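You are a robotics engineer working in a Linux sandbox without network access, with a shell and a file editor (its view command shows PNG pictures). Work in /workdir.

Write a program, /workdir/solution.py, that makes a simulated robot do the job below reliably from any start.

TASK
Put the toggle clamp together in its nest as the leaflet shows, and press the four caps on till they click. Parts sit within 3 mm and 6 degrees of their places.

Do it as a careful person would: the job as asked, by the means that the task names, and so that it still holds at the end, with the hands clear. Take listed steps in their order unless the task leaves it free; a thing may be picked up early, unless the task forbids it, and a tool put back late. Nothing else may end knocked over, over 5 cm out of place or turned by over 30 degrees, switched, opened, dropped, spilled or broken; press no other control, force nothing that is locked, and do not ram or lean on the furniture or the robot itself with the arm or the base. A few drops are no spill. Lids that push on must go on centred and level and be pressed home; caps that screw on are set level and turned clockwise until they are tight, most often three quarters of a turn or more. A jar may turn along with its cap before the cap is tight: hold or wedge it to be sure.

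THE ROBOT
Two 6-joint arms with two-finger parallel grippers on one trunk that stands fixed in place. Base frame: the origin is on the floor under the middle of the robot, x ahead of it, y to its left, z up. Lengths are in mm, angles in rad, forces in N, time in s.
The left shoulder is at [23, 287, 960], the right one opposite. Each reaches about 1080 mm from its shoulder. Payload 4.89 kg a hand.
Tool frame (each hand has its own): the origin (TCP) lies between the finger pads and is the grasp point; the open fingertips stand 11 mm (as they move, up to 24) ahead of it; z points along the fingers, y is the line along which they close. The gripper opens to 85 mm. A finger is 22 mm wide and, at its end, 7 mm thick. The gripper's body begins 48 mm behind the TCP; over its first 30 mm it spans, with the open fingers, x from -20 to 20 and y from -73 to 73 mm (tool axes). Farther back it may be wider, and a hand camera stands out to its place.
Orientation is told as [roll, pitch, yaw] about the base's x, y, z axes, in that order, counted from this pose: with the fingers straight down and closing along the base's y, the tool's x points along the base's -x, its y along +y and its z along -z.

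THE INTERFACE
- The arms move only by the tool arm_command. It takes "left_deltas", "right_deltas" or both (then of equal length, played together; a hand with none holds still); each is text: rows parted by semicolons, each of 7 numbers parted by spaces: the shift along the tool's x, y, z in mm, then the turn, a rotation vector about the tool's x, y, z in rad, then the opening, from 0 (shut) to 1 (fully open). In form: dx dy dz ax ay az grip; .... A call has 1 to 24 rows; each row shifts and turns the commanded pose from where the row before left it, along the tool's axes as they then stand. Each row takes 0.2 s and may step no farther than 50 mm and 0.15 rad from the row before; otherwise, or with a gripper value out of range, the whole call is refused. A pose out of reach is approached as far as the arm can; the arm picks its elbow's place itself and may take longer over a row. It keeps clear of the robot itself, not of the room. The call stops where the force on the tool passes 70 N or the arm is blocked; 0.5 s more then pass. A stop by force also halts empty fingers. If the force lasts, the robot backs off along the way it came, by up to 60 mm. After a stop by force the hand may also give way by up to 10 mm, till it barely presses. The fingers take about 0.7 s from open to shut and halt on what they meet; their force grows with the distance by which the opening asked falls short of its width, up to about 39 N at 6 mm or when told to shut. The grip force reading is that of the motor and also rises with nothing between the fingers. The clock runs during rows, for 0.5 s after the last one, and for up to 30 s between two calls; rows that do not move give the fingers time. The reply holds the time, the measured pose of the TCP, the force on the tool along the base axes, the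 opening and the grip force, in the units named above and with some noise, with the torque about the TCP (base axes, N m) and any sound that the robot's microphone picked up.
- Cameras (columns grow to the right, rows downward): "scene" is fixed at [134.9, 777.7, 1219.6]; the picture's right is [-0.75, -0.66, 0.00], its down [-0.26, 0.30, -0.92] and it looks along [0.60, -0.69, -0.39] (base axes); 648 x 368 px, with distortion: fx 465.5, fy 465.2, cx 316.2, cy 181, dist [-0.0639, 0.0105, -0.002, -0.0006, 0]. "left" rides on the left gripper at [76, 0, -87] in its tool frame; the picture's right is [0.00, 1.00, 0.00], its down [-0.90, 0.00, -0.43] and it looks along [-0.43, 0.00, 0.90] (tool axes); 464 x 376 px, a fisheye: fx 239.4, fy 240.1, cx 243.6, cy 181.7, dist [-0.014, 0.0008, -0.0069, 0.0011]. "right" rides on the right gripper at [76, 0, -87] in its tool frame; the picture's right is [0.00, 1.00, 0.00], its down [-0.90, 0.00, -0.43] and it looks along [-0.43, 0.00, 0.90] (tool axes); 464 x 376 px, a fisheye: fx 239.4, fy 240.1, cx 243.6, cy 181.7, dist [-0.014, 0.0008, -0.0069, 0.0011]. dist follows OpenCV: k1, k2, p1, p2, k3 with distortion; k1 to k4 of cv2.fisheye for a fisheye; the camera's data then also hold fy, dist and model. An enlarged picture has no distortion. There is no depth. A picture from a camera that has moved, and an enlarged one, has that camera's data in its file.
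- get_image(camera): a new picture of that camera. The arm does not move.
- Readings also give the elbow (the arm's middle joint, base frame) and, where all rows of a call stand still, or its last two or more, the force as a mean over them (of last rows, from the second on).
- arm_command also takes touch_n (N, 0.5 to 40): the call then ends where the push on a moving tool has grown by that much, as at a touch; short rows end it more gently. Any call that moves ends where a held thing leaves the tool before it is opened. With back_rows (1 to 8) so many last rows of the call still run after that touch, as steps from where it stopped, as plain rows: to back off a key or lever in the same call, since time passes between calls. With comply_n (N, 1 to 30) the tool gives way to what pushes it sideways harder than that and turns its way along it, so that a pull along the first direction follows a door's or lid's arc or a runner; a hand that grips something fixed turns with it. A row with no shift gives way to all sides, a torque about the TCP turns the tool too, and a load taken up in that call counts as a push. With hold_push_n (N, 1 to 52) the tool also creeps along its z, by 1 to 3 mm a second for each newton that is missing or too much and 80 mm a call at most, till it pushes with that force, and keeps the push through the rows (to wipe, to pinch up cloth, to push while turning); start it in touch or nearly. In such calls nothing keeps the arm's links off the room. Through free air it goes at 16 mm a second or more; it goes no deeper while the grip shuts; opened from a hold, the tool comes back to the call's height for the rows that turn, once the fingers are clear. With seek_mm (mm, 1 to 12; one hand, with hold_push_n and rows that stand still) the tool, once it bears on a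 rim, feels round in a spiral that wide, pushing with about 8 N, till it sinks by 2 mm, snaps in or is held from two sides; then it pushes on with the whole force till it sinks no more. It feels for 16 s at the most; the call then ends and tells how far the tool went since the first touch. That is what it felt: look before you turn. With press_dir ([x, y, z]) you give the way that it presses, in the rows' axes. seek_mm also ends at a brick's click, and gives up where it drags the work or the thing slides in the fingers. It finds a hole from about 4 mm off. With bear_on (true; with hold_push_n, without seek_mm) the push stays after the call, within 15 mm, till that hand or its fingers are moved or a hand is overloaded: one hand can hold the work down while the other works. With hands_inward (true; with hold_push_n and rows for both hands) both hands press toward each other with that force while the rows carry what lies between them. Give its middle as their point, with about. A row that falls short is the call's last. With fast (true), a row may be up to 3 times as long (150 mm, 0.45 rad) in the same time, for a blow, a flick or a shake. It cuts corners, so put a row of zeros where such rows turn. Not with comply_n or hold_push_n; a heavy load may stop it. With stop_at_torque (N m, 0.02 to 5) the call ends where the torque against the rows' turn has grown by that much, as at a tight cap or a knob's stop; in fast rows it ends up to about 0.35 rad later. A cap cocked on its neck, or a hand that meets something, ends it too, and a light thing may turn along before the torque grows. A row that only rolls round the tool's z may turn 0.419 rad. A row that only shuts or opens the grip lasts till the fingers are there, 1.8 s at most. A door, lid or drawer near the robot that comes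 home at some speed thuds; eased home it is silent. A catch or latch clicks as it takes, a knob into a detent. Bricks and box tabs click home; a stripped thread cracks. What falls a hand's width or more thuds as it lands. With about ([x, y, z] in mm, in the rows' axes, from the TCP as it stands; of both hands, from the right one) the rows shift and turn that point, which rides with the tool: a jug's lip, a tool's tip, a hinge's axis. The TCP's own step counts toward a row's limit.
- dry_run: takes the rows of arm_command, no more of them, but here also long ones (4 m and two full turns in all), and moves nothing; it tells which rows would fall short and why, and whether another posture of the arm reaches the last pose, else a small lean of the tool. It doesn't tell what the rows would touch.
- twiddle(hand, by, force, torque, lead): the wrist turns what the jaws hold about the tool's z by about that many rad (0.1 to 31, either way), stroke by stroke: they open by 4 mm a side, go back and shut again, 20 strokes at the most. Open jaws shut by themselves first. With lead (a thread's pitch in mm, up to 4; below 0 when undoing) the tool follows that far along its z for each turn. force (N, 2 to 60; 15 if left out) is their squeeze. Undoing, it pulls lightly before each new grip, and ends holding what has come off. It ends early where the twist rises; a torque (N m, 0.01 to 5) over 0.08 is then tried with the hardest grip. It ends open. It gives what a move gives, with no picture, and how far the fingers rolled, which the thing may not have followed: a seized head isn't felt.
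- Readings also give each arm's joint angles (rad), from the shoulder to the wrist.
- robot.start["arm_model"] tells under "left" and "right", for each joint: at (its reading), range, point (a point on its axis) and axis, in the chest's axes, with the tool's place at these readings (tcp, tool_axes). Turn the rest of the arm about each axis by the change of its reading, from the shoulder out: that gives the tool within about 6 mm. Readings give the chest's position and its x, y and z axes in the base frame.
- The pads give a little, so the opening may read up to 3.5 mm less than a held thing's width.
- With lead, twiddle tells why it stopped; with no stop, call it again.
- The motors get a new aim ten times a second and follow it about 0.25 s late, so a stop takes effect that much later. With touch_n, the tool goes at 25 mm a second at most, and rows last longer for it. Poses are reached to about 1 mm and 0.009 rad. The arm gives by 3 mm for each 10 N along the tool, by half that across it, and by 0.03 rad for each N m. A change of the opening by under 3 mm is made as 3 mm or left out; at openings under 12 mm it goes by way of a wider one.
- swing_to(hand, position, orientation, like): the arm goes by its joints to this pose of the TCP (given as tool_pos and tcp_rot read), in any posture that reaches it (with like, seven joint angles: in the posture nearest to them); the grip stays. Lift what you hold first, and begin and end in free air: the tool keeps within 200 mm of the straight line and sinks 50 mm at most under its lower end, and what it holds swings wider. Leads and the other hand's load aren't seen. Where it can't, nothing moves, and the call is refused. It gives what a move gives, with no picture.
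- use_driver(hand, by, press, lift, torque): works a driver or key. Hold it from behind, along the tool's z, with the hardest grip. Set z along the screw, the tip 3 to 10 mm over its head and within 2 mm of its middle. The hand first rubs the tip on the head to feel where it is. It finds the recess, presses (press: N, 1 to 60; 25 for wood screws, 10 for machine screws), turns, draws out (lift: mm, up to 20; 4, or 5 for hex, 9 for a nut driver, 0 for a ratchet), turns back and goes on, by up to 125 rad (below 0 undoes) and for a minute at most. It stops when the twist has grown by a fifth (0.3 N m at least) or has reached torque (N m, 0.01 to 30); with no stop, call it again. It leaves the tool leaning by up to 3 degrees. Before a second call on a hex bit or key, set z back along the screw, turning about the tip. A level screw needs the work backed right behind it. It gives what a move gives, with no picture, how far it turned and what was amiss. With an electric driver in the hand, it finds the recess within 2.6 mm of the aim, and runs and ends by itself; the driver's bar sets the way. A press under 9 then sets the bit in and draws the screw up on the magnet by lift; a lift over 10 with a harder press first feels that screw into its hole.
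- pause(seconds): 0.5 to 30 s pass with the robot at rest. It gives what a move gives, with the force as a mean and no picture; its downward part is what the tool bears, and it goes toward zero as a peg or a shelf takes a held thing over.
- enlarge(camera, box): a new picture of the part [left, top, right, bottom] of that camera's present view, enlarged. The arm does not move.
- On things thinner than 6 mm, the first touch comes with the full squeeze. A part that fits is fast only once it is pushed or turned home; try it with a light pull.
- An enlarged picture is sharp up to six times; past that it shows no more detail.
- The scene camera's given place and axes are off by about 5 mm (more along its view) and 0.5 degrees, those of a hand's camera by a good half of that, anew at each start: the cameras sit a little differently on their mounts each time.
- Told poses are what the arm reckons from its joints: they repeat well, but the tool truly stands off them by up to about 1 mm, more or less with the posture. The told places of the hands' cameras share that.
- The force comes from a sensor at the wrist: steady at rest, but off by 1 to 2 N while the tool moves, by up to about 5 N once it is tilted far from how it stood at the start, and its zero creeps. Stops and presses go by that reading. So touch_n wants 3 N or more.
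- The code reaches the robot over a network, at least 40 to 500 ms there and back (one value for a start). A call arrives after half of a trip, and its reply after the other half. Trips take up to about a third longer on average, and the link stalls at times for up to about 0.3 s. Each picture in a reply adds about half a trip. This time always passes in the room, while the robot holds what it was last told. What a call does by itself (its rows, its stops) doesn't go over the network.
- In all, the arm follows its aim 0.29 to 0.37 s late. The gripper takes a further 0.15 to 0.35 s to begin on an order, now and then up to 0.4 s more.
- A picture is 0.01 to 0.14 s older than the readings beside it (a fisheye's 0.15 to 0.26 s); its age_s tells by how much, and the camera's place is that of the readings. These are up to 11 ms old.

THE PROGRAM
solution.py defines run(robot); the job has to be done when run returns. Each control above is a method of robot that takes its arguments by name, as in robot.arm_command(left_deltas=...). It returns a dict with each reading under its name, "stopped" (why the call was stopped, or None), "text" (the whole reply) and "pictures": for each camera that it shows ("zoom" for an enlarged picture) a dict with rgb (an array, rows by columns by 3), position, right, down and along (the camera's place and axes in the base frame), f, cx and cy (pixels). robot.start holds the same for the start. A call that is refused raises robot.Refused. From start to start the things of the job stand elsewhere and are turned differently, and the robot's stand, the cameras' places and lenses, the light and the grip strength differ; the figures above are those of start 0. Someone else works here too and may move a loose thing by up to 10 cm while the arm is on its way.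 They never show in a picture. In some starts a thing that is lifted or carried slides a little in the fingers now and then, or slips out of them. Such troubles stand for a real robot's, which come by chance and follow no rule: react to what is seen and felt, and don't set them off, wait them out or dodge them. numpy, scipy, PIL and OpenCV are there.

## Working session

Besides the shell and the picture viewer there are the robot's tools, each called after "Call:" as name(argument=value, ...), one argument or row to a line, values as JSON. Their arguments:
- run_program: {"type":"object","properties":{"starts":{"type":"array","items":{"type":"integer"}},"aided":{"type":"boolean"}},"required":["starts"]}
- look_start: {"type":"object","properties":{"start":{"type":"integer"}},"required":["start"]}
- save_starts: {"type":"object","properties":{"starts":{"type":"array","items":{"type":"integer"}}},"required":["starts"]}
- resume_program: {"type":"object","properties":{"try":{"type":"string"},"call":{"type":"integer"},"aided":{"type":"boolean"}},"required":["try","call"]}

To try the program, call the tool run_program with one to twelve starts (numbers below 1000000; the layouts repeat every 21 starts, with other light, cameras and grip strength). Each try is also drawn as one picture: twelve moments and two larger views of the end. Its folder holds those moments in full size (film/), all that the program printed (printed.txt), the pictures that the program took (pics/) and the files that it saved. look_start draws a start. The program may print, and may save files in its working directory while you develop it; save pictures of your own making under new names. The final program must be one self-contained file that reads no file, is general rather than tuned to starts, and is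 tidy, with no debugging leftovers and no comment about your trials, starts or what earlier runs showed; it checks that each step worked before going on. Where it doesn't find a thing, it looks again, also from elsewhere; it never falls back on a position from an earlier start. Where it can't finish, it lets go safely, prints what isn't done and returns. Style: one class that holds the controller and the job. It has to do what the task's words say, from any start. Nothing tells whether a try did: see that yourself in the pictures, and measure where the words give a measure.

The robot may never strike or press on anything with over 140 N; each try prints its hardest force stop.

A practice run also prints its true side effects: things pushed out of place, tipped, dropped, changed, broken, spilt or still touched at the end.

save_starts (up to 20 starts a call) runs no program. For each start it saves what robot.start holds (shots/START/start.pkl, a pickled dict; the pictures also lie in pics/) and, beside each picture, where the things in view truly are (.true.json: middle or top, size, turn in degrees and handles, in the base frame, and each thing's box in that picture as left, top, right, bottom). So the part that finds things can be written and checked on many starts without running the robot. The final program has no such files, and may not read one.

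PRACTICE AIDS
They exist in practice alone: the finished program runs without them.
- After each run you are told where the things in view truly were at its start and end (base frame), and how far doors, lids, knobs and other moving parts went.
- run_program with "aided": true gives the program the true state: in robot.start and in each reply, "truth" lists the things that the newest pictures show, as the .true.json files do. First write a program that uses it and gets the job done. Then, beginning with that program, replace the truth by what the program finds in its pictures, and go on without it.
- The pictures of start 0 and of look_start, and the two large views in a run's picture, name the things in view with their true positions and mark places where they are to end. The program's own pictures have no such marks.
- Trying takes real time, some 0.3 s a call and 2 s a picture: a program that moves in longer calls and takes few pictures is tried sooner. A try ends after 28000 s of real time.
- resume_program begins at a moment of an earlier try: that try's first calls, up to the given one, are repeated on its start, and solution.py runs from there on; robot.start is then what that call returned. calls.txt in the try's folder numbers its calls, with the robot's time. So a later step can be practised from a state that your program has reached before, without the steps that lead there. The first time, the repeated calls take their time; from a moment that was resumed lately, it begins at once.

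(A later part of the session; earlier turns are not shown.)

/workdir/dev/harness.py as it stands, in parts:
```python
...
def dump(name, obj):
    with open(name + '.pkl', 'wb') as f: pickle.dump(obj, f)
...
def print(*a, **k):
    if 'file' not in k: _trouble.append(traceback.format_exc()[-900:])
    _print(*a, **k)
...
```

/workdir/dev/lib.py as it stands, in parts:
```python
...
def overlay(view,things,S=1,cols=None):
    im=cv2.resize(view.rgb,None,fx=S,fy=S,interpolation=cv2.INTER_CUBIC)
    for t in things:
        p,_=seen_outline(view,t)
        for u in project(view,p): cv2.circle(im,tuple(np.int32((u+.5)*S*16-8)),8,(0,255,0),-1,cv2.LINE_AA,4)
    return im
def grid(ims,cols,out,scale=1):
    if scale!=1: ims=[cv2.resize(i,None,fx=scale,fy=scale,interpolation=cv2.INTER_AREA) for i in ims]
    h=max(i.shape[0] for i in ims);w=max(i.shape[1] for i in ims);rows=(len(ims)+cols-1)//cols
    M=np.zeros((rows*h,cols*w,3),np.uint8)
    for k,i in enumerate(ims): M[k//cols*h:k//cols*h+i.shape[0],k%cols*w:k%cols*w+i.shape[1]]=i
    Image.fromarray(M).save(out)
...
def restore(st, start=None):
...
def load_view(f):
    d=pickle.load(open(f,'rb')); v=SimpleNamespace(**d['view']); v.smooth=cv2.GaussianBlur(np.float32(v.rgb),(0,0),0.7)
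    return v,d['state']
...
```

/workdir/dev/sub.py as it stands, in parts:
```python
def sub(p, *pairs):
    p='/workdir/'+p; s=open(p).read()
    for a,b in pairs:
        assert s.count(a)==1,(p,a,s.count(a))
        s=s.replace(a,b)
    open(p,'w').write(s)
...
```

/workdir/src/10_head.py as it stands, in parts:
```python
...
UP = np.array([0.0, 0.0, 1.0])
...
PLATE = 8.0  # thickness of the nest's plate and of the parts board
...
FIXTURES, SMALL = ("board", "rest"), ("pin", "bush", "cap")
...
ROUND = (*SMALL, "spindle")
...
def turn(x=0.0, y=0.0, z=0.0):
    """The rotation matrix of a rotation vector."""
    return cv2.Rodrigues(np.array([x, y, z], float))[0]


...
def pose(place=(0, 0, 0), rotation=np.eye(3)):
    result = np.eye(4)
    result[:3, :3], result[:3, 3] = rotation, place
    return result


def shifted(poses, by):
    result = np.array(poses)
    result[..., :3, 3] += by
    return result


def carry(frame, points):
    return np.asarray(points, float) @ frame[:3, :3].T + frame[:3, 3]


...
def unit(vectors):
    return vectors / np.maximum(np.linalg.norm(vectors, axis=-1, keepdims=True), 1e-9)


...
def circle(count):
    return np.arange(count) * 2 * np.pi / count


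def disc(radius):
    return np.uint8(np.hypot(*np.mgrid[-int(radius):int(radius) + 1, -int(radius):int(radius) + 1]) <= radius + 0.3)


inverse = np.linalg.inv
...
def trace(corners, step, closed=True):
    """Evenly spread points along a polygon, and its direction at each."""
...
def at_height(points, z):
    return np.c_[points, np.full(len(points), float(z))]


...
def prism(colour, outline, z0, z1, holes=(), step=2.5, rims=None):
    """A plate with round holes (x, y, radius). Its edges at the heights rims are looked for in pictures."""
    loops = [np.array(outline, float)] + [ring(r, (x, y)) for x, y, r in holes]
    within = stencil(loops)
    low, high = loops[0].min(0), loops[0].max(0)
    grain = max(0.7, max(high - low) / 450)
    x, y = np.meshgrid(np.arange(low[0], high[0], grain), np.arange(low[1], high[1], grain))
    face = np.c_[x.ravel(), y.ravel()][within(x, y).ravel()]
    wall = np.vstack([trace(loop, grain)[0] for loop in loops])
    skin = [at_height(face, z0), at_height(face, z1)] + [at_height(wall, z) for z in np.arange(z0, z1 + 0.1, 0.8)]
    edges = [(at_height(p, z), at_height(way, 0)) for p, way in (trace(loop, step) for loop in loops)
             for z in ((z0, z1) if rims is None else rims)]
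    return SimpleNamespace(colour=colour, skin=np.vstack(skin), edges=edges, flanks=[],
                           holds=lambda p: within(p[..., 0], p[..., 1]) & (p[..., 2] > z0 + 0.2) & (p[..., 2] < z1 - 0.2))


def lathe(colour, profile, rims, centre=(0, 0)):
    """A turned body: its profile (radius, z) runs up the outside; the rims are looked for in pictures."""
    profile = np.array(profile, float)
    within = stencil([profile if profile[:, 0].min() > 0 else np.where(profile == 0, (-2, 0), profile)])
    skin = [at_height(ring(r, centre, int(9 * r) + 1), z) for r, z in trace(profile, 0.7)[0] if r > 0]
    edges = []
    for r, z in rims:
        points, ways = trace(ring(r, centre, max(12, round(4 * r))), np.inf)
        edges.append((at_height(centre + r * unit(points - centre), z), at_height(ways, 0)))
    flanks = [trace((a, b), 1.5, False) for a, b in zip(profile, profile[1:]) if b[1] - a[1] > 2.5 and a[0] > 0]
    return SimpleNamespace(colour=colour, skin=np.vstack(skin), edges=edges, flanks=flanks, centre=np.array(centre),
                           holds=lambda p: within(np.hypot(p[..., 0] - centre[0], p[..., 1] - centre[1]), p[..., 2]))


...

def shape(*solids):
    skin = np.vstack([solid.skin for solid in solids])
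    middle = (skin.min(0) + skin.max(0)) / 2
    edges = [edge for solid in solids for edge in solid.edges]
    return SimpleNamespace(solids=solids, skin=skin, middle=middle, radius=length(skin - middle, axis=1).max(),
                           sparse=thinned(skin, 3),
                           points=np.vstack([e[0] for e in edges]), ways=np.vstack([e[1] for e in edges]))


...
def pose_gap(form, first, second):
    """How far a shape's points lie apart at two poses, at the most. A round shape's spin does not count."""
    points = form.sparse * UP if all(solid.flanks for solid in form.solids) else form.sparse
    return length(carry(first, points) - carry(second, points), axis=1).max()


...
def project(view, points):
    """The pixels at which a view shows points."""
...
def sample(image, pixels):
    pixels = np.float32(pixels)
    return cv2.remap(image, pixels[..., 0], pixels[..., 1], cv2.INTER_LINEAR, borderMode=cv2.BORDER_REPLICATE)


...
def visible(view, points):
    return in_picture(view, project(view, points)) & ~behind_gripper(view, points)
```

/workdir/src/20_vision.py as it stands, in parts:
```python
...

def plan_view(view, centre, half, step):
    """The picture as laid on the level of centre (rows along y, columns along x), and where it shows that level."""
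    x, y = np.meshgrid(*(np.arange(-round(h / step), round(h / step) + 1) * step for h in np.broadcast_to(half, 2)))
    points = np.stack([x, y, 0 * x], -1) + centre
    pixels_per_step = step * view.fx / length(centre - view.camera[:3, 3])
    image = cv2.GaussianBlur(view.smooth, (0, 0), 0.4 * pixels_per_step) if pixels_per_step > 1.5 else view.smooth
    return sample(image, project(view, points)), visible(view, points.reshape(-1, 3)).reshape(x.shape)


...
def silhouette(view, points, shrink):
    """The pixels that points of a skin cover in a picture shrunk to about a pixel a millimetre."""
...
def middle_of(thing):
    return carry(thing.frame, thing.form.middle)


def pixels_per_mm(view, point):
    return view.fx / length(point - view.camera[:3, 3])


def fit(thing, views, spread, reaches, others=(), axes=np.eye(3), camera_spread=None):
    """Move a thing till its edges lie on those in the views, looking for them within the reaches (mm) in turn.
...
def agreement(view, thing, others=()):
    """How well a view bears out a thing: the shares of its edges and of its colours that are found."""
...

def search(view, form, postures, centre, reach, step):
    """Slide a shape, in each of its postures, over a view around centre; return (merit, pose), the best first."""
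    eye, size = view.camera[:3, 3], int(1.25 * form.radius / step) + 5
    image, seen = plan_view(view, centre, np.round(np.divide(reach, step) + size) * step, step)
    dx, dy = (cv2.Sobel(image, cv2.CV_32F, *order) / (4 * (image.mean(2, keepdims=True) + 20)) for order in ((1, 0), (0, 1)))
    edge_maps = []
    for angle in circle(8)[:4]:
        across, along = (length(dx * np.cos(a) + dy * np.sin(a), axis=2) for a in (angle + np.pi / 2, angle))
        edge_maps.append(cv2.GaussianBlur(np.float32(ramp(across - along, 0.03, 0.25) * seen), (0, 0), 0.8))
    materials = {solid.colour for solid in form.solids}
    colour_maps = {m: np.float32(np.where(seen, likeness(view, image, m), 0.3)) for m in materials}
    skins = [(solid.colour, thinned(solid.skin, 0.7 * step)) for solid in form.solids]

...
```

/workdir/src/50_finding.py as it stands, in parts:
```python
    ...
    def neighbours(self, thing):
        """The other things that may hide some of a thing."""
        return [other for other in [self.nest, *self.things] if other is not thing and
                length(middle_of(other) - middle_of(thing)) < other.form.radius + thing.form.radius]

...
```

```bash
cd /workdir && cat dev/raw.py dev/show.py dev/lib.py; cat /tmp/d5.py; cat dev/res.py; for s in "106 165 215" "107 400 430" "109 277 300"; do set -- $s; echo "== $1"; W=200 dev/lg 016_start$1 $2 $3; done
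```

```text
exec(open('/workdir/dev/lib.py').read())
ims=[]; S=float(sys.argv[1]); cols=int(sys.argv[2])
for a in sys.argv[3:]:
    r,n=a.split(':'); v,st=load_view(f'/workdir/runs/{r}/v{int(n):04d}.pkl')
    im=cv2.resize(v.rgb,None,fx=S,fy=S,interpolation=cv2.INTER_AREA); cv2.putText(im,n,(3,14),0,.5,(255,255,0),1); ims.append(im)
grid(ims,cols,'/tmp/m.png')
exec(open('/workdir/dev/lib.py').read())
# show.py RUN:call ... : pictures with the known things and the gripper's pads drawn on
ims=[]; S=float(sys.argv[1]); cols=int(sys.argv[2])
for a in sys.argv[3:]:
    r,n=a.split(':'); v,st=load_view(f'/workdir/runs/{r}/v{int(n):04d}.pkl'); c=restore(st)
    th=[t for t in c.things+([c.held] if c.held else []) if visible(v,carry(t.frame,t.form.sparse)).any()]
    im=overlay(v,th,S)
    for b in gripper_boxes(v.gap)[[0,4]]:
        for u in project(v,carry(v.tool,np.array([(x,y,b[1,2]) for x in np.linspace(-11,11,12) for y in b[:,1]]+[(11,y,z) for y in b[:,1] for z in np.linspace(*b[:,2],19)]))):
            cv2.circle(im,tuple(np.int32((u+.5)*S*16-8)),12,(255,0,0),-1,cv2.LINE_AA,4)
    ims.append(im)
grid(ims,cols,'/tmp/m.png')
import pickle,glob,time,json,sys
from PIL import Image
exec(compile(''.join(open(f).read() for f in sorted(glob.glob('/workdir/src/*.py'))),'src','exec'))
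np.set_printoptions(precision=2,suppress=True,linewidth=200)
def overlay(view,things,S=1,cols=None):
    im=cv2.resize(view.rgb,None,fx=S,fy=S,interpolation=cv2.INTER_CUBIC)
    for t in things:
        p,_=seen_outline(view,t)
        for u in project(view,p): cv2.circle(im,tuple(np.int32((u+.5)*S*16-8)),8,(0,255,0),-1,cv2.LINE_AA,4)
    return im
def grid(ims,cols,out,scale=1):
    if scale!=1: ims=[cv2.resize(i,None,fx=scale,fy=scale,interpolation=cv2.INTER_AREA) for i in ims]
    h=max(i.shape[0] for i in ims);w=max(i.shape[1] for i in ims);rows=(len(ims)+cols-1)//cols
    M=np.zeros((rows*h,cols*w,3),np.uint8)
    for k,i in enumerate(ims): M[k//cols*h:k//cols*h+i.shape[0],k%cols*w:k%cols*w+i.shape[1]]=i
    Image.fromarray(M).save(out)
def yaw_of(T): return np.degrees(np.arctan2(T[1,0],T[0,0]))
class LazyHolds(dict):
    def __init__(s,table): s.table=table
    def __missing__(s,n):
        s[n]=[holds_for(n,_SH[n],g,0.4*(s.table is ROUGH_GRIPS)) for g in s.table.get(n,())]
        return s[n]
_HO=LazyHolds(GRIPS),LazyHolds(ROUGH_GRIPS)
def restore(st, start=None):
    c=ClampAssembler.__new__(ClampAssembler)
    global _SH
    if '_SH' not in globals(): _SH=build_shapes()
    c.holds,c.rough_holds=_HO; c.shapes=_SH; c.robot=SimpleNamespace(start=start)
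    for k in ('base','correction','bench','hands','bench_colour','gap','mount','readings'): setattr(c,k,st[k])
    c.setbacks=st.get('setbacks',[]); c.nest=c.thing('nest',np.eye(4)); c.leaflet=c.thing('leaflet',st['leaflet'])
    def th(t): return SimpleNamespace(form=c.shapes[t['name']],**{'extra':False,**t})
    c.things=[th(t) for t in st['things']]; c.held=st['held'] and th(st['held'])
    return c
def load_view(f):
    d=pickle.load(open(f,'rb')); v=SimpleNamespace(**d['view']); v.smooth=cv2.GaussianBlur(np.float32(v.rgb),(0,0),0.7)
    return v,d['state']
def load_run(r):
    vs=[load_view(f)[0] for f in sorted(glob.glob(f'/workdir/runs/{r}/v*.pkl'))]
    c=restore(pickle.load(open(f'/workdir/runs/{r}/final.pkl','rb')))
    for v in vs: c.locate(v)
    return c,vs
NAMES={'pivot pin':'pin','push cap':'cap','bronze bush':'bush','clamp arm':'arm','clamp handle':'handle','clamp spindle':'spindle','toggle link':'link','lower base cheek':'lower cheek','upper base cheek':'upper cheek'}
def truth(s,c):
    seen={}
    for cam in ('scene','left','right'):
        for t in json.load(open(f'/workdir/shots/{s}/pics/000_{cam}.true.json'))['things']:
            if t['name'] in NAMES: seen[(t['name'],tuple(t['centre']))]=SimpleNamespace(name=NAMES[t['name']],centre=carry(c.base['right'],t['centre']),tilt=t['tilt'],yaw=t['yaw'])
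    return list(seen.values())
def load_things(c,r):
    c.things=[SimpleNamespace(form=c.shapes[t['name']],**{'set_aside':False,**t}) for t in pickle.load(open(f'/workdir/runs/{r}/things.pkl','rb'))]
def ortho_local(view,frame,z,x0,x1,y0,y1,ppm,step=10):
    x,y=np.meshgrid(np.arange(x0,x1,1/ppm),np.arange(y1,y0,-1/ppm))
    im=cv2.remap(view.rgb,*np.moveaxis(np.float32(project(view,carry(frame,np.stack([x,y,0*x+z],-1)))),-1,0),cv2.INTER_CUBIC)
    o=im.copy()
    for v in range(-300,301,step):
        X=int(round((v-x0)*ppm));Y=int(round((y1-v)*ppm))
        cv2.line(o,(X,0),(X,2000),(0,255,255),1);cv2.line(o,(0,Y),(2000,Y),(0,255,255),1)
    im=cv2.addWeighted(im,.7,o,.3,0)
    for v in range(-300,301,2*step):
        cv2.putText(im,str(v),(int((v-x0)*ppm)+1,10),0,.35,(0,0,255),1);cv2.putText(im,str(v),(1,int((y1-v)*ppm)-1),0,.35,(0,0,255),1)
    return im
def old_views(c,run,names,hand):
    out=[]
    for n in names:
        p=list(pickle.load(open(f'/workdir/runs/{run}/{n}.pkl','rb'))['pictures'].values())[0]
        v=c.view_of(p,hand); v.gap=85; c.balance(v); out.append(v)
    return out
exec(open('/workdir/dev/lib.py').read())
ims=[]
for calls in ((183,185,187),(238,240,242),(268,270,272),(286,288,290),(317,319,321),(300,302,304),(357,359,361),(373,375,377)):
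    vs=[load_view(f'runs/015_start104/v{n:04d}.pkl') for n in calls]
    c=restore(vs[0][1]); c.lost=[]; it=iter([v for v,_ in vs]*3); c.go_and_look=lambda *a,**k:next(it); c.best_hand=lambda *a,**k:'left'
    t=time.time(); c.check_pins()
    print(calls,'%.0fs'%(time.time()-t))
    for p in c.things:
        if length(middle_of(p)-(20,30,25))<80: print('  ',p.name,p.fitted,middle_of(p),np.degrees(np.arccos(p.frame[2,2])).round(),getattr(p,'edges',0),getattr(p,'colours',0))
    ims+=[overlay(v,[p for p in c.things if length(middle_of(p)-(20,30,25))<80],0.8) for v,_ in vs]
grid(ims[:12],4,'/tmp/m.png')
import resource; print('peak MB', resource.getrusage(resource.RUSAGE_SELF).ru_maxrss//1024)
def run(robot):
    st = pickle.load(open('/workdir/runs/014_start104/v0172.pkl', 'rb'))['state']
    c = revive(robot, '/workdir/runs/014_start104/s0163.pkl', 177)
    c.readings = robot.start
    c.things = [SimpleNamespace(form=c.shapes[t['name']], **t) for t in st['things'] if t['name'] != 'lower cheek']
    c.aim = {h: inverse(c.base[h]) @ c.tool(h) for h in HANDS}
    c.gap['left'] = 0; c.lost = [np.array([13., -2, 0])]
    try:
        c.withdraw('left', 35); c.find_lost(); c.check_pins()
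        c.prepare = lambda: None
        c.run()
    except Exception:
        log('CRASH', traceback.format_exc()); print(traceback.format_exc()[-200:])
    log('END')
    dump('final', state(c, True))
== 106
165 picked 34.1
168 INJECTED DROP lower cheek 50 0.0
168 LOST lower cheek [16. -2. 113.] 0.0
177 pins [(True, -1, 33, 31, 0, 1.0), (True, 0, 68, 31, 0, 1.0), (True, 50, 66, 31, 0, 1.0)]
177 STEP pin [0. 0. 13.]
177 LOOK FOR {'pin': -1, 'lower cheek': -1}
200 surveyed [('board', 313, 41, 1), ('rest', -292, 83, 4), ('arm', -98, -108, -2), ('link', 336, 94, 12), ('link', 388, 90, 12), ('handle', 309, -98, 1), ('cap', 460, 22, -1), ('bush', 72, -187, -2),
== 107
402 INJECTED DROP arm 35 0.0
402 LOST arm [68. 66. 110.] 0.0
405 pins [(True, -1, 33, 31, 0, 1.0), (True, 0, 68, 31, 0, 1.0), (True, 0, 0, 31, 0, 1.0), (True, 50, 66, 31, 0, 0.86)]
405 STEP arm [0. 68. 24.]
405 LOOK FOR {'arm': -1}
429 STOCK - [] + [('pin', 407, 93, 5)]
429 surveyed [('rest', -320, 100, 4), ('board', 329, 52, 1), ('link', 399, 108, 11), ('cap', 193, 136, -2), ('cap', 161, -128, -2), ('cap', 143, -86, -2), ('cap', 303, 208, -1), ('pin', -1, 33, 31), (
== 109
279 INJECTED DROP handle 105 0.0
279 LOST handle [-0. 3. 108.] 0.0
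282 STOCK - [] + [('bush', -15, 56, 7)]
282 pins [(True, 0, 0, 31, 0, 1.0), (True, -1, 33, 31, 0, 1.0), (True, 0, 68, 31, 0, 1.0), (True, 50, 66, 31, 0, 1.0)]
282 STEP handle [0. 0. 24.]
282 LOOK FOR {'bush': 1, 'handle': -1}
284 STOCK - [('bush', -15, 56, 7)] + []
286 STOCK - [] + [('bush', -14, 52, 7)]
```

```bash
cd /workdir && for s in "110 419 470" "111 282 310" "112 180 340" "113 180 420"; do set -- $s; echo "== $1"; W=160 dev/lg 016_start$1 $2 $3 | grep -vE "pinpoint|reached|in hand|picked|TOUCH" ; done
```

```text
== 110
421 INJECTED DROP spindle 28 0.0
421 LOST spindle [130. 28. 109.] 0.0
424 STOCK - [] + [('spindle', 65, 57, 23)]
424 pins [(True, 0, 0, 31, 0, 1.0), (True, -1, 33, 31, 0, 1.0), (True, 0, 68, 31, 0, 1.0), (True, 50, 66, 31, 0, 0.95)]
426 arm shift [-0.26 0.55 -0.]
426 STEP spindle [130.14 66.55 30.]
428 STOCK - [('spindle', 65, 57, 23)] + [('spindle', 66, 61, 18)]
428 TROUBLE ['Traceback (most recent call last):\n File "solution.py", line 1761, in attempt\n task()\n ~~~~^^\n File "solution.py", line 1725, in assemble\n mi
448 STOCK - [('spindle', 66, 61, 18)] + [('cap', 55, 78, 19)]
448 surveyed [('rest', -306, 105, 4), ('board', 358, 31, 1), ('pin', 0, 0, 31), ('pin', -1, 33, 31), ('pin', 0, 68, 31), ('pin', 50, 66, 31), ('lower cheek', 25
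450 arm shift [-0.12 0.65 -0.]
450 STEP spindle [130.28 66.65 30.]
450 LOOK FOR {'cap': 1, 'spindle': -1}
452 STOCK - [('cap', 55, 78, 19)] + []
== 111
284 INJECTED DROP arm 61 0.0
284 LOST arm [58. 66. 110.] 0.0
287 STOCK - [] + [('bush', 91, 29, 7), ('bush', -35, 66, 7), ('bush', 108, 25, 7), ('bush', -23, 62, 7)]
287 pins [(True, 0, 0, 31, 0, 1.0), (True, -1, 33, 31, 0, 1.0), (True, 0, 68, 31, 0, 1.0), (True, 50, 66, 31, 0, 1.0)]
287 STEP arm [0. 68. 24.]
287 LOOK FOR {'bush': 4, 'arm': -1}
289 STOCK - [('bush', 91, 29, 7), ('bush', 108, 25, 7)] + []
291 STOCK - [('bush', -35, 66, 7), ('bush', -23, 62, 7)] + []
== 112
183 INJECTED DROP link 127 0.0
183 LOST link [-1. 47. 108.] 0.0
186 STOCK - [] + [('link', 135, 94, 1)]
192 pins [(True, 0, 0, 31, 0, 1.0), (True, -1, 33, 31, 0, 1.0), (True, 0, 68, 31, 0, 1.0), (True, 50, 66, 31, 0, 1.0)]
192 STEP link [-1. 33. 20.]
194 MOVE link right final cost 1.1 fall 0 from [383. 112. 11.] tilts [0, 0]
208 inserted [0.1 0.8 0.5] [0.1, 0.6, -0.5]
212 seated link [0.1 1.3 -0.4] [-0.1 -0. 0.3] 1.0
212 STEP bush [0. 0. 24.]
214 MOVE bush right final cost 1.1 fall 0 from [-30. -104. -2.] tilts [0, 0]
226 inserted [-0. -0.3 0.6] [1.2, 1.7, 1.9]
230 seated bush [-0.1 0.1 0.2] [0.2 -0.1 0.] 1.0
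230 STEP bush [50. 66. 24.]
232 MOVE bush right final cost 1.1 fall 0 from [60. -149. -2.] tilts [0, 0]
244 inserted [-0. 0.6 0.1] [0.5, 0.0, 2.5]
248 seated bush [-0. 0.2 0.4] [0.2 0. 0.] 0.98
248 STEP handle [0. 0. 24.]
250 MOVE handle right final cost 1.6 fall 0 from [360. -124. 1.] tilts [2, 0]
264 REPLY {'hold_push_n': 10, 'seek_mm': 3} | the right tool went since the first touch: [-0.6, 0.9, -11.6] / stopped in row 4 (right hand): it sank and bears a
265 inserted [-0.2 -0.1 -0.1] [0.5, 0.6, 0.2]
269 seated handle [-0.5 0.7 -0.7] [-0. 0.1 0.5] 0.99
269 STEP arm [0. 68. 24.]
273 MOVE arm left final cost 1.3 fall 0 from [-286. -36. -2.] tilts [20, 20]
283 INJECTED DROP arm 70 0.0
283 LOST arm [37. 44. 158.] 0.0
287 STOCK - [] + [('arm', -2, 55, 25)]
287 pins [(True, 0, 0, 31, 0, 1.0), (True, -1, 33, 31, 0, 1.0), (True, 0, 68, 31, 0, 1.0), (True, 50, 66, 31, 0, 1.0)]
287 STEP arm [0. 68. 24.]
289 TROUBLE ['Traceback (most recent call last):\n File "solution.py", line 1761, in attempt\n task()\n ~~~~^^\n File "solution.py", line 1725, in assemble\n mi
312 surveyed [('rest', -349, 94, 4), ('board', 316, 55, 1), ('cap', 98, 159, -1), ('cap', 383, 214, -2), ('cap', 533, -83, -1), ('cap', 5, -118, -1), ('pin', 0,
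312 STEP arm [0. 68. 24.]
314 TROUBLE ['Traceback (most recent call last):\n File "solution.py", line 1761, in attempt\n task()\n ~~~~^^\n File "solution.py", line 1725, in assemble\n mi
337 surveyed [('rest', -349, 94, 4), ('board', 316, 55, 1), ('cap', 98, 160, -1), ('cap', 533, -83, -1), ('cap', 5, -118, -1), ('pin', 0, 0, 31), ('pin', -1, 33
337 STEP arm [0. 68. 24.]
339 TROUBLE ['Traceback (most recent call last):\n File "solution.py", line 1761, in attempt\n task()\n ~~~~^^\n File "solution.py", line 1725, in assemble\n mi
340 END
== 113
183 INJECTED DROP link 113 0.0
183 LOST link [-0. 53. 108.] 0.0
186 STOCK - [] + [('link', 129, 84, 1)]
192 pins [(True, 0, 0, 31, 0, 1.0), (True, -1, 33, 31, 0, 1.0), (True, 0, 68, 31, 0, 1.0), (True, 50, 66, 31, 0, 1.0)]
192 STEP link [-1. 33. 20.]
194 MOVE link right final cost 1.1 fall 0 from [420. 85. 12.] tilts [1, 0]
209 inserted [0.3 -0.8 1.4] [0.6, -0.1, 0.9]
213 seated link [0.2 -0.8 -1.1] [0.2 -0.2 -0.2] 0.98
213 STEP bush [0. 0. 24.]
215 MOVE bush right final cost 1.1 fall 0 from [341. 3. 6.] tilts [0, 0]
218 PINPOINT FAILED [0. -0. -0.] [0. 0. -0.] 0.51 z 11.9
218 REACH FAILED [0.1 0.9 10.]
219 PICK FAILED 20.4
219 pins [(True, 0, 0, 31, 0, 1.0), (True, -1, 33, 31, 0, 1.0), (True, 0, 68, 31, 0, 1.0), (True, 50, 66, 31, 0, 1.0)]
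219 STEP bush [0. 0. 24.]
221 STOCK - [('bush', 341, 3, 6)] + []
223 STOCK - [] + [('bush', 291, -11, 6)]
225 MOVE bush right final cost 1.1 fall 0 from [291. -10. 6.] tilts [0, 0]
235 INJECTED DROP bush 30 0.0
235 LOST bush [0. -1. 108.] 0.0
238 pins [(True, 0, 0, 31, 0, 1.0), (True, -1, 33, 31, 0, 1.0), (True, 0, 68, 31, 0, 1.0), (True, 50, 66, 31, 0, 1.0)]
238 STEP bush [0. 0. 24.]
240 MOVE bush right final cost 1.8 fall 0 from [270. 242. -2.] tilts [22, 23]
252 inserted [0.2 0.8 0.8] [-1.5, 0.0, 5.0]
256 seated bush [0.4 0.5 0.9] [0.2 -0. 0.] 1.0
256 STEP bush [50. 66. 24.]
256 LOOK FOR {'bush': -1}
280 surveyed [('rest', -333, 101, 4), ('board', 350, 31, 0), ('handle', 407, -150, 1), ('arm', -307, -8, -2), ('cap', 215, -96, -1), ('cap', 188, 148, -1), ('ca
302 STOCK - [('upper cheek', -273, 96, 25)] + [('lower cheek', -273, 95, 10), ('cap', 4, 52, 8)]
302 surveyed [('rest', -335, 100, 4), ('board', 350, 30, 0), ('handle', 407, -150, 1), ('arm', -306, -9, -2), ('cap', 214, -97, -1), ('cap', 188, 147, -2), ('ca
308 STOCK - [('cap', 4, 52, 8)] + []
314 STOCK - [('lower cheek', -273, 95, 10)] + [('upper cheek', -273, 95, 25)]
316 STOCK - [] + [('bush', -219, 102, -1), ('bush', -215, 56, 14)]
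318 STOCK - [('bush', -219, 102, -1)] + []
320 STOCK - [('bush', -215, 56, 14)] + []
322 LOOK FOR {'bush': -1}
345 surveyed [('rest', -332, 100, 4), ('board', 351, 31, 0), ('handle', 407, -149, 1), ('arm', -306, -8, -3), ('cap', 215, -96, -2), ('cap', 188, 148, -1), ('ca
367 STOCK - [('upper cheek', -272, 95, 25)] + [('lower cheek', -273, 94, 11), ('cap', 3, 52, 8)]
367 surveyed [('rest', -334, 100, 5), ('board', 350, 31, 0), ('handle', 407, -150, 1), ('cap', 214, -97, -2), ('cap', 188, 148, -2), ('cap', 30, -114, -1), ('pi
373 STOCK - [('cap', 3, 52, 8)] + []
379 STOCK - [('lower cheek', -273, 94, 11)] + [('upper cheek', -273, 95, 26)]
381 STOCK - [] + [('bush', -219, 102, -1), ('cap', -241, 81, 5)]
381 MOVE bush left cost 9.4 fall 0 from [-219. 102. -1.] tilts [2, 2]
388 REPLY {} | stopped in row 8 (left hand): the held thing left the tool; the commanded pose is now the measured one
388 LOST bush [-215. 98. 99.] 0.0
388 PICK FAILED 0.0
390 STOCK - [('cap', -241, 81, 5)] + []
392 pins [(True, 0, 0, 31, 0, 1.0), (True, -1, 33, 31, 0, 1.0), (True, 0, 68, 31, 0, 1.0), (True, 50, 66, 31, 0, 1.0)]
392 STEP bush [50. 66. 24.]
392 LOOK FOR {'bush': -1}
415 surveyed [('rest', -329, 101, 5), ('board', 350, 31, 0), ('handle', 407, -149, 1), ('cap', 215, -96, -2), ('cap', 188, 148, -1), ('cap', 31, -114, -1), ('pi
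```

```bash
cd /workdir && export OMP_NUM_THREADS=1 OPENBLAS_NUM_THREADS=1; for r in 106:168 107:402 109:279 110:421 111:284 112:283 113:235 125:226; do echo $r $(ls runs/016_start${r%:*}/ | grep -E '^v0' | sed 's/v0*//; s/.pkl//' | awk -v n=${r#*:} '$1>n' | head -8); done; python dev/raw.py 0.7 4 016_start106:171 016_start107:405 016_start109:282 016_start110:424 016_start111:287 016_start112:287 016_start113:238 016_start125:228
```

```text
106:168 171 173 175 177 179 181 183 185
107:402 405 408 410 412 414 417 420 423
109:279 282 284 286 289 291 293 295 298
110:421 424 426 428 430 432 434 436 438
111:284 287 289 291 293 295 297 299 302
112:283 287 289 292 294 296 298 302 304
113:235 238 240 243 250 256 259 261 263
125:226 228 231 233 235 237 240 243 246
```

View /tmp/m.png

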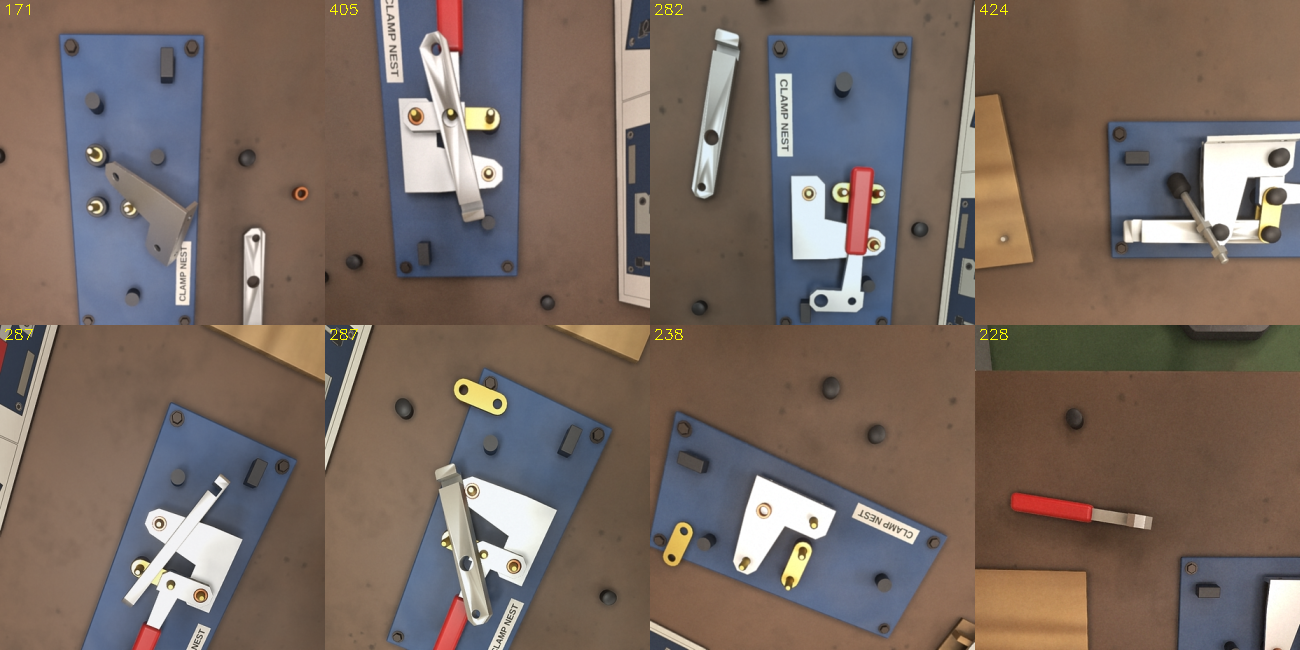

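```bash
cd /workdir && rm -rf /tmp/src_bak5 && cp -r src /tmp/src_bak5 && export OMP_NUM_THREADS=1 OPENBLAS_NUM_THREADS=1 && cat dev/sub.py && cat > /tmp/e1.py <<'EOF'
exec(open('/workdir/dev/lib.py').read())
CASES={'106':(168,(806,23,766)),'107':(402,(824,1,789)),'109':(279,(870,-28,781)),'110':(421,(595,-595,787)),'111':(284,(834,-116,783)),'112':(283,(840,-29,788)),'113':(235,(797,-79,778)),'125':(226,(701,-297,768))}
for s,(n,true) in CASES.items():
    out=[]
    for f in sorted(glob.glob(f'runs/016_start{s}/v*.pkl')):
        k=int(f[-8:-4])
        if k<=n or k>n+130: continue
        v,st=load_view(f); p=carry(st['base']['right'],true)
        u=project(v,p)/v.rgb.shape[1::-1]
        if (np.abs(u-.5)<.3).all(): out.append((k,v.name[0],unit(p-v.camera[:3,3]).round(1).tolist()[:2],round(pixels_per_mm(v,p),1)))
    print(s,p.round(),v.rgb.shape,out)
EOF
python /tmp/e1.py
```

```text
def sub(p, *pairs):
    p='/workdir/'+p; s=open(p).read()
    for a,b in pairs:
        assert s.count(a)==1,(p,a,s.count(a))
        s=s.replace(a,b)
    open(p,'w').write(s)
def between(p,a,b,new):
    p='/workdir/'+p; s=open(p).read(); i=s.index(a); j=s.index(b,i) if b else len(s)
    open(p,'w').write(s[:i]+new+s[j:])
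106 [-3. 18. 18.] (464, 464, 3) [(171, 'l', [-0.0, 0.1], np.float64(1.3)), (173, 'l', [-0.1, 0.5], np.float64(2.2)), (175, 'l', [0.3, -0.1], np.float64(2.3)), (177, 'l', [-0.5, -0.1], np.float64(2.4)), (191, 'l', [0.2, 0.0], np.float64(1.5)), (211, 'l', [-0.4, 0.4], np.float64(1.2)), (233, 'l', [-0.1, 0.3], np.float64(1.3)), (256, 'l', [-0.1, 0.3], np.float64(1.3)), (283, 'l', [0.2, 0.0], np.float64(1.5))]
107 [20. 35. 41.] (464, 464, 3) [(405, 'r', [-0.1, -0.1], np.float64(1.4)), (420, 'l', [0.3, 0.1], np.float64(1.6)), (470, 'l', [-0.0, 0.4], np.float64(1.3)), (523, 'l', [0.3, 0.1], np.float64(1.6))]
109 [48. 32. 34.] (464, 464, 3) [(282, 'r', [0.1, 0.1], np.float64(1.4)), (286, 'r', [0.2, -0.0], np.float64(1.3)), (298, 'r', [0.3, 0.6], np.float64(1.2)), (317, 'l', [0.2, -0.1], np.float64(1.3)), (340, 'r', [0.2, -0.0], np.float64(1.3)), (366, 'r', [0.2, -0.0], np.float64(1.3)), (391, 'r', [0.2, -0.0], np.float64(1.3)), (403, 'r', [0.3, 0.6], np.float64(1.2))]
110 [71. 54. 40.] (464, 464, 3) [(424, 'r', [-0.2, 0.1], np.float64(1.4)), (428, 'r', [0.0, -0.0], np.float64(2.5)), (450, 'r', [-0.2, -0.1], np.float64(3.5)), (454, 'r', [0.0, -0.0], np.float64(1.3)), (466, 'r', [0.4, 0.1], np.float64(1.5)), (478, 'r', [0.0, -0.0], np.float64(2.4)), (480, 'r', [-0.0, -0.0], np.float64(1.3)), (482, 'r', [-0.1, 0.1], np.float64(1.4)), (484, 'r', [0.0, -0.1], np.float64(1.4)), (486, 'r', [-0.0, -0.0], np.float64(1.3)), (490, 'r', [0.0, -0.1], np.float64(1.4)), (518, 'r', [-0.0, 0.1], np.float64(1.4)), (530, 'r', [0.2, -0.2], np.float64(1.4)), (544, 'r', [0.0, -0.0], np.float64(2.4)), (546, 'r', [0.0, -0.0], np.float64(1.3)), (548, 'r', [-0.0, 0.1], np.float64(1.4)), (550, 'r', [-0.0, 0.1], np.float64(1.4))]
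111 [36. 46. 35.] (464, 464, 3) [(287, 'r', [-0.1, -0.0], np.float64(1.4)), (293, 'r', [0.1, -0.0], np.float64(1.4)), (295, 'r', [0.2, -0.0], np.float64(1.4)), (297, 'r', [-0.2, 0.1], np.float64(1.3)), (299, 'r', [-0.2, 0.1], np.float64(1.4)), (313, 'r', [0.3, 0.1], np.float64(1.5)), (339, 'r', [-0.4, -0.0], np.float64(1.5)), (367, 'r', [0.0, -0.3], np.float64(1.4)), (396, 'r', [-0.0, -0.2], np.float64(1.4))]
112 [-0. 52. 40.] (464, 464, 3) [(287, 'r', [-0.1, 0.0], np.float64(1.4)), (289, 'r', [0.0, -0.0], np.float64(1.8)), (314, 'r', [0.0, 0.0], np.float64(1.8)), (339, 'r', [0.0, 0.0], np.float64(1.8))]
113 [48. 10. 31.] (464, 464, 3) [(238, 'r', [0.1, 0.2], np.float64(1.4)), (268, 'r', [0.3, 0.5], np.float64(1.2)), (291, 'l', [-0.3, 0.5], np.float64(1.3)), (316, 'l', [0.2, -0.2], np.float64(1.3)), (333, 'r', [0.3, 0.5], np.float64(1.2)), (356, 'l', [-0.3, 0.5], np.float64(1.3))]
125 [268. -86.  21.] (464, 464, 3) [(228, 'r', [0.2, -0.0], np.float64(1.3)), (248, 'r', [0.4, 0.3], np.float64(1.3)), (270, 'r', [-0.3, 0.2], np.float64(1.4)), (296, 'r', [0.1, 0.0], np.float64(1.4)), (319, 'r', [0.1, 0.0], np.float64(1.4)), (327, 'r', [0.2, -0.0], np.float64(1.3)), (347, 'r', [0.4, 0.3], np.float64(1.3))]
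```

```bash
cd /workdir && export OMP_NUM_THREADS=1 OPENBLAS_NUM_THREADS=1 && python - <<'EOF'
exec(open('dev/sub.py').read())
sub('src/10_head.py',
('''    """A plate with round holes (x, y, radius). Its edges at the heights rims are looked for in pictures."""''',
 '''    """A plate with round holes (x, y, radius). While it lies flat, pictures show its edges at the heights rims."""'''),
('''    edges = [(at_height(p, z), at_height(way, 0)) for p, way in (trace(loop, step) for loop in loops)
             for z in ((z0, z1) if rims is None else rims)]
    return SimpleNamespace(colour=colour, skin=np.vstack(skin), edges=edges, flanks=[],''',
'''    edges, hind = ([(at_height(p, z), at_height(way, 0)) for p, way in (trace(loop, step) for loop in loops) for z in heights]
                   for heights in (((z0, z1), ()) if rims is None else (rims, z0 + z1 - np.array(rims))))
    return SimpleNamespace(colour=colour, skin=np.vstack(skin), edges=edges, hind=hind, flanks=[],'''),
('''edges=edges, flanks=flanks, centre''','''edges=edges, hind=[], flanks=flanks, centre'''),
('''def shape(*solids):
    skin = np.vstack([solid.skin for solid in solids])
    middle = (skin.min(0) + skin.max(0)) / 2
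    edges = [edge for solid in solids for edge in solid.edges]
''','''def shape(*solids, all_round=False):
    skin = np.vstack([solid.skin for solid in solids])
    middle = (skin.min(0) + skin.max(0)) / 2
    edges = [edge for solid in solids for edge in solid.edges + solid.hind * all_round]
'''))
sub('src/20_vision.py',
('''def search(view, form, postures, centre, reach, step):
    """Slide a shape, in each of its postures, over a view around centre; return (merit, pose), the best first."""
    eye, size = view.camera[:3, 3], int(1.25 * form.radius / step) + 5
    image, seen = plan_view(view, centre, np.round(np.divide(reach, step) + size) * step, step)
''','''def search(view, form, postures, centre, reach, step, known=()):
    """Slide a shape, in each of its postures, over a view around centre; return (merit, pose), the best first.

    What the known things cover is left out.
    """
    eye, size = view.camera[:3, 3], int(1.25 * form.radius / step) + 5
    image, seen = plan_view(view, centre, np.round(np.divide(reach, step) + size) * step, step, known)
'''),
('''def plan_view(view, centre, half, step):''','''def plan_view(view, centre, half, step, known):'''),
('''    return sample(image, project(view, points)), visible(view, points.reshape(-1, 3)).reshape(x.shape)
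''','''    pixels, seen = project(view, points), visible(view, points.reshape(-1, 3)).reshape(x.shape)
    for thing in known:
        seen &= sample(cv2.dilate(silhouette(view, carry(thing.frame, thing.form.skin), 1), disc(2)), pixels) == 0
    return sample(image, pixels), seen
'''))
EOF
cat > /tmp/f1.py <<'EOF'
def attitudes(name):
    """Rotations that spread evenly over all the ways in which a part may lie or lean."""
    result = []
    for tilt in np.radians(np.arange(0, 91 if name in ("bush", "link") else 181, 15 if name in ROUND else 22.5)):
        spins = [0] if name in ROUND else circle(max(1, round(14 * np.sin(tilt))))
        yaws = circle(max(1, round((24 if name in SMALL else 48) * (np.sin(tilt) if name in ROUND else 1))))
        result += [turn(z=yaw) @ turn(x=tilt) @ turn(z=spin) for spin in spins for yaw in yaws]
    return result

def sunk(self, thing, others):
    points = carry(thing.frame, thing.form.sparse)
    inside = [solid.holds(carry(inverse(other.frame), points)) for other in others for solid in other.form.solids]
    return np.any([points[:, 2] < -PLATE - 1.5, *inside], 0).mean()

def fallen_part(self, name, views, place, reach=80):
    form = shape(*self.shapes[name].solids, all_round=True)
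    step, found = np.clip(form.radius / 25, 1, 3), []
    known = [thing for thing in self.things if thing.name == name]
    rotations = [r for r in attitudes(name) if np.ptp(form.sparse @ r[2]) < 90]
    t=time.time()
    hits = []
    for view in views[:1 + (name in ROUND) * 2]:
        hits += [(merit, frame, view) for merit, frame in search(view, form, [pose((0, 0, 20) - r @ form.middle, r) for r in rotations], place * (1, 1, 0) + 20 * UP, reach, step, known)]
    t1=time.time()
    starts = []
    for merit, frame, view in sorted(hits, key=lambda hit: -hit[0]):
        if len(starts) < 24 and all(pose_gap(form, frame, other) > 0.25 * form.radius for other, _ in starts):
            starts.append((frame, view))
    for k, (frame, view) in enumerate(starts):
        sight = view.camera[:3, 3] - carry(frame, form.middle)
        for rise in range(-20, 36, 9):
            part = self.thing(name, shifted(frame, rise * sight / sight[2]))
            part.form = form; part.k = k
            fit(part, views, (4, 4, 5, 0.15, 0.15, 0.1), (6, 4, 2.5, 1.5))
            part.edges, part.colours = np.mean([agreement(view, part) for view in views], 0)
            part.sunk = sunk(self, part, self.neighbours(part))
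            found.append(part)
    t2=time.time()
    found = sorted(found, key=lambda part: -part.edges - 0.6 * part.colours + 2 * part.sunk)[:10]
    for part in found:
        others = self.neighbours(part)
        fit(part, views, (3, 3, 3, 0.1, 0.1, 0.1), (4, 3, 2, 1.4, 1, 0.7, 0.7), others)
        part.edges, part.colours = np.mean([agreement(view, part, others) for view in views], 0)
        part.sunk = sunk(self, part, others)
    print('  times %.0f %.0f %.0f'%(t1-t,t2-t1,time.time()-t2),len(rotations))
    return sorted(found, key=lambda part: -part.edges - 0.6 * part.colours + 2 * part.sunk)
EOF
cat > /tmp/e2.py <<'EOF'
exec(open('/workdir/dev/lib.py').read()); exec(open('/tmp/f1.py').read())
CASES={'106':('lower cheek',(171,211,233,191),(16,-2),(806,23,766)),'107':('arm',(405,420,470),(68,66),(824,1,789)),'109':('handle',(282,298,317),(0,3),(870,-28,781)),'110':('spindle',(424,466,530,454),(130,28),(595,-595,787)),
'111':('arm',(287,313,339,367),(58,66),(834,-116,783)),'112':('arm',(287,289),(37,44),(840,-29,788)),'113':('bush',(238,268,291,316),(0,0),(797,-79,778)),'125':('handle',(228,248,270),(207,-81),(701,-297,768))}
ims=[]
for s in sys.argv[2:]:
    name,calls,place,true=CASES[s]
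    vs=[load_view(f'runs/016_start{s}/v{n:04d}.pkl') for n in calls]; c=restore(vs[0][1]); vs=[v for v,_ in vs]
    print(s,name,'true',carry(c.base['right'],true))
    F=fallen_part(c,name,vs,np.r_[place,0.])
    for p in F[:5]: print('  ',p.k,middle_of(p).round(1),'up',p.frame[2,:3],'%.2f %.2f %.2f'%(p.edges,p.colours,p.sunk))
    pickle.dump(F[0].frame,open(f'/tmp/fallen{s}.pkl','wb'))
    ims+=[overlay(v,F[:1],0.8) for v in vs[:2]]
grid(ims,4,sys.argv[1])
EOF
python /tmp/e2.py /tmp/m1.png 106 107 109 110 > /tmp/o1 2>&1 & python /tmp/e2.py /tmp/m2.png 111 112 113 125 > /tmp/o2 2>&1; wait; cat /tmp/o1 /tmp/o2
```

```text
106 lower cheek true [-2.89 18.14 18.45]
  times 9 5 1 2208
   5 [-3.2 17.4 19.4] up [ 0.66 -0.36  0.66] 0.79 0.79 0.00
   5 [-3.4 17.2 19.8] up [ 0.67 -0.35  0.66] 0.75 0.78 0.00
   20 [-3.1 17.1 19.3] up [ 0.69 -0.38  0.61] 0.67 0.83 0.00
   20 [-3.1 17.1 19.3] up [ 0.69 -0.38  0.61] 0.67 0.83 0.00
   20 [-3.  17.  21.9] up [ 0.72 -0.38  0.58] 0.49 0.81 0.00
107 arm true [19.7  35.48 41.15]
  times 8 5 2 1920
   6 [19.7 34.9 42.5] up [-0.07  0.05 -1.  ] 0.64 0.81 0.00
   23 [24.5 36.7 42.6] up [ 0.23 -0.01 -0.97] 0.57 0.88 0.00
   18 [17.1 36.6 52. ] up [-0.13 -0.91  0.4 ] 0.56 0.90 0.01
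   1 [13.6 34.2 42. ] up [-0.07 -0.03  1.  ] 0.55 0.84 0.00
   1 [13.  34.1 51.5] up [-0.04  0.07  1.  ] 0.57 0.81 0.00
109 handle true [48.17 31.68 33.54]
  times 8 5 2 1536
   3 [47.7 31.4 38.1] up [-0.03 -0.01  1.  ] 0.88 0.68 0.00
   3 [47.7 31.4 37.9] up [-0.03 -0.01  1.  ] 0.88 0.67 0.00
   5 [47.7 31.5 36. ] up [ 0. -0.  1.] 0.88 0.67 0.00
   0 [47.7 31.4 36.1] up [-0. -0.  1.] 0.87 0.67 0.00
   0 [47.7 31.4 36.1] up [ 0. -0.  1.] 0.86 0.67 0.00
110 spindle true [70.63 53.65 39.74]
  times 3 9 3 292
   0 [70.6 52.9 39.4] up [0.06 0.79 0.61] 0.82 0.76 0.00
   0 [70.6 52.9 39.4] up [0.06 0.79 0.61] 0.82 0.76 0.00
   11 [70.5 52.9 39.5] up [-0.05  0.79  0.61] 0.82 0.77 0.00
   0 [71.9 50.8 42.5] up [0.06 0.84 0.54] 0.64 0.64 0.00
   12 [72.1 50.8 43.1] up [-0.08  0.71  0.7 ] 0.58 0.74 0.01
111 arm true [36.21 46.19 35.25]
  times 8 6 2 1920
   1 [36.8 46.5 35.3] up [-0.01 -1.   -0.  ] 0.90 0.54 0.00
   1 [36.8 46.5 35.3] up [-0.01 -1.   -0.  ] 0.90 0.54 0.00
   1 [36.8 46.5 35.3] up [-0.01 -1.   -0.  ] 0.90 0.54 0.00
   0 [37.  46.5 35.8] up [0. 1. 0.] 0.88 0.55 0.00
   0 [37.  46.5 35.8] up [0. 1. 0.] 0.88 0.55 0.00
112 arm true [-0.14 52.01 40.04]
  times 8 3 1 1920
   0 [-0.5 52.7 38.5] up [-0.19 -0.28  0.94] 0.91 0.78 0.01
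   0 [-0.5 52.7 38.5] up [-0.19 -0.28  0.94] 0.91 0.78 0.01
   1 [-0.5 52.7 38.6] up [-0.19 -0.28  0.94] 0.91 0.78 0.01
   0 [-0.5 52.7 38.5] up [-0.19 -0.28  0.94] 0.91 0.78 0.01
   1 [-0.5 52.7 38.4] up [-0.19 -0.28  0.94] 0.91 0.78 0.01
113 bush true [48.02  9.69 31.05]
  times 1 3 1 104
   22 [49.3  8.3 30.9] up [0.02 0.05 1.  ] 0.92 0.53 0.00
   9 [49.3  8.4 30.8] up [-0.01  0.04  1.  ] 0.91 0.53 0.00
   5 [49.4  8.3 30.6] up [ 0.02 -0.03  1.  ] 0.90 0.53 0.00
   10 [49.3  8.3 30.9] up [0.   0.05 1.  ] 0.89 0.53 0.00
   9 [49.4  8.3 30.8] up [-0.02  0.    1.  ] 0.90 0.53 0.00
125 handle true [268.02 -86.17  20.55]
  times 8 4 1 1536
   0 [268.2 -86.2  19.6] up [ 0.   -1.   -0.01] 0.87 0.68 0.00
   1 [268.6 -86.5  21.7] up [-0.04 -1.   -0.01] 0.86 0.69 0.00
   0 [268.2 -86.1  19.5] up [ 0.01 -1.   -0.01] 0.86 0.68 0.00
   1 [265.4 -86.3  23.9] up [-0.11 -0.99 -0.02] 0.79 0.65 0.02
   1 [266.  -86.3  36.4] up [-0.26 -0.96 -0.01] 0.64 0.61 0.00
```

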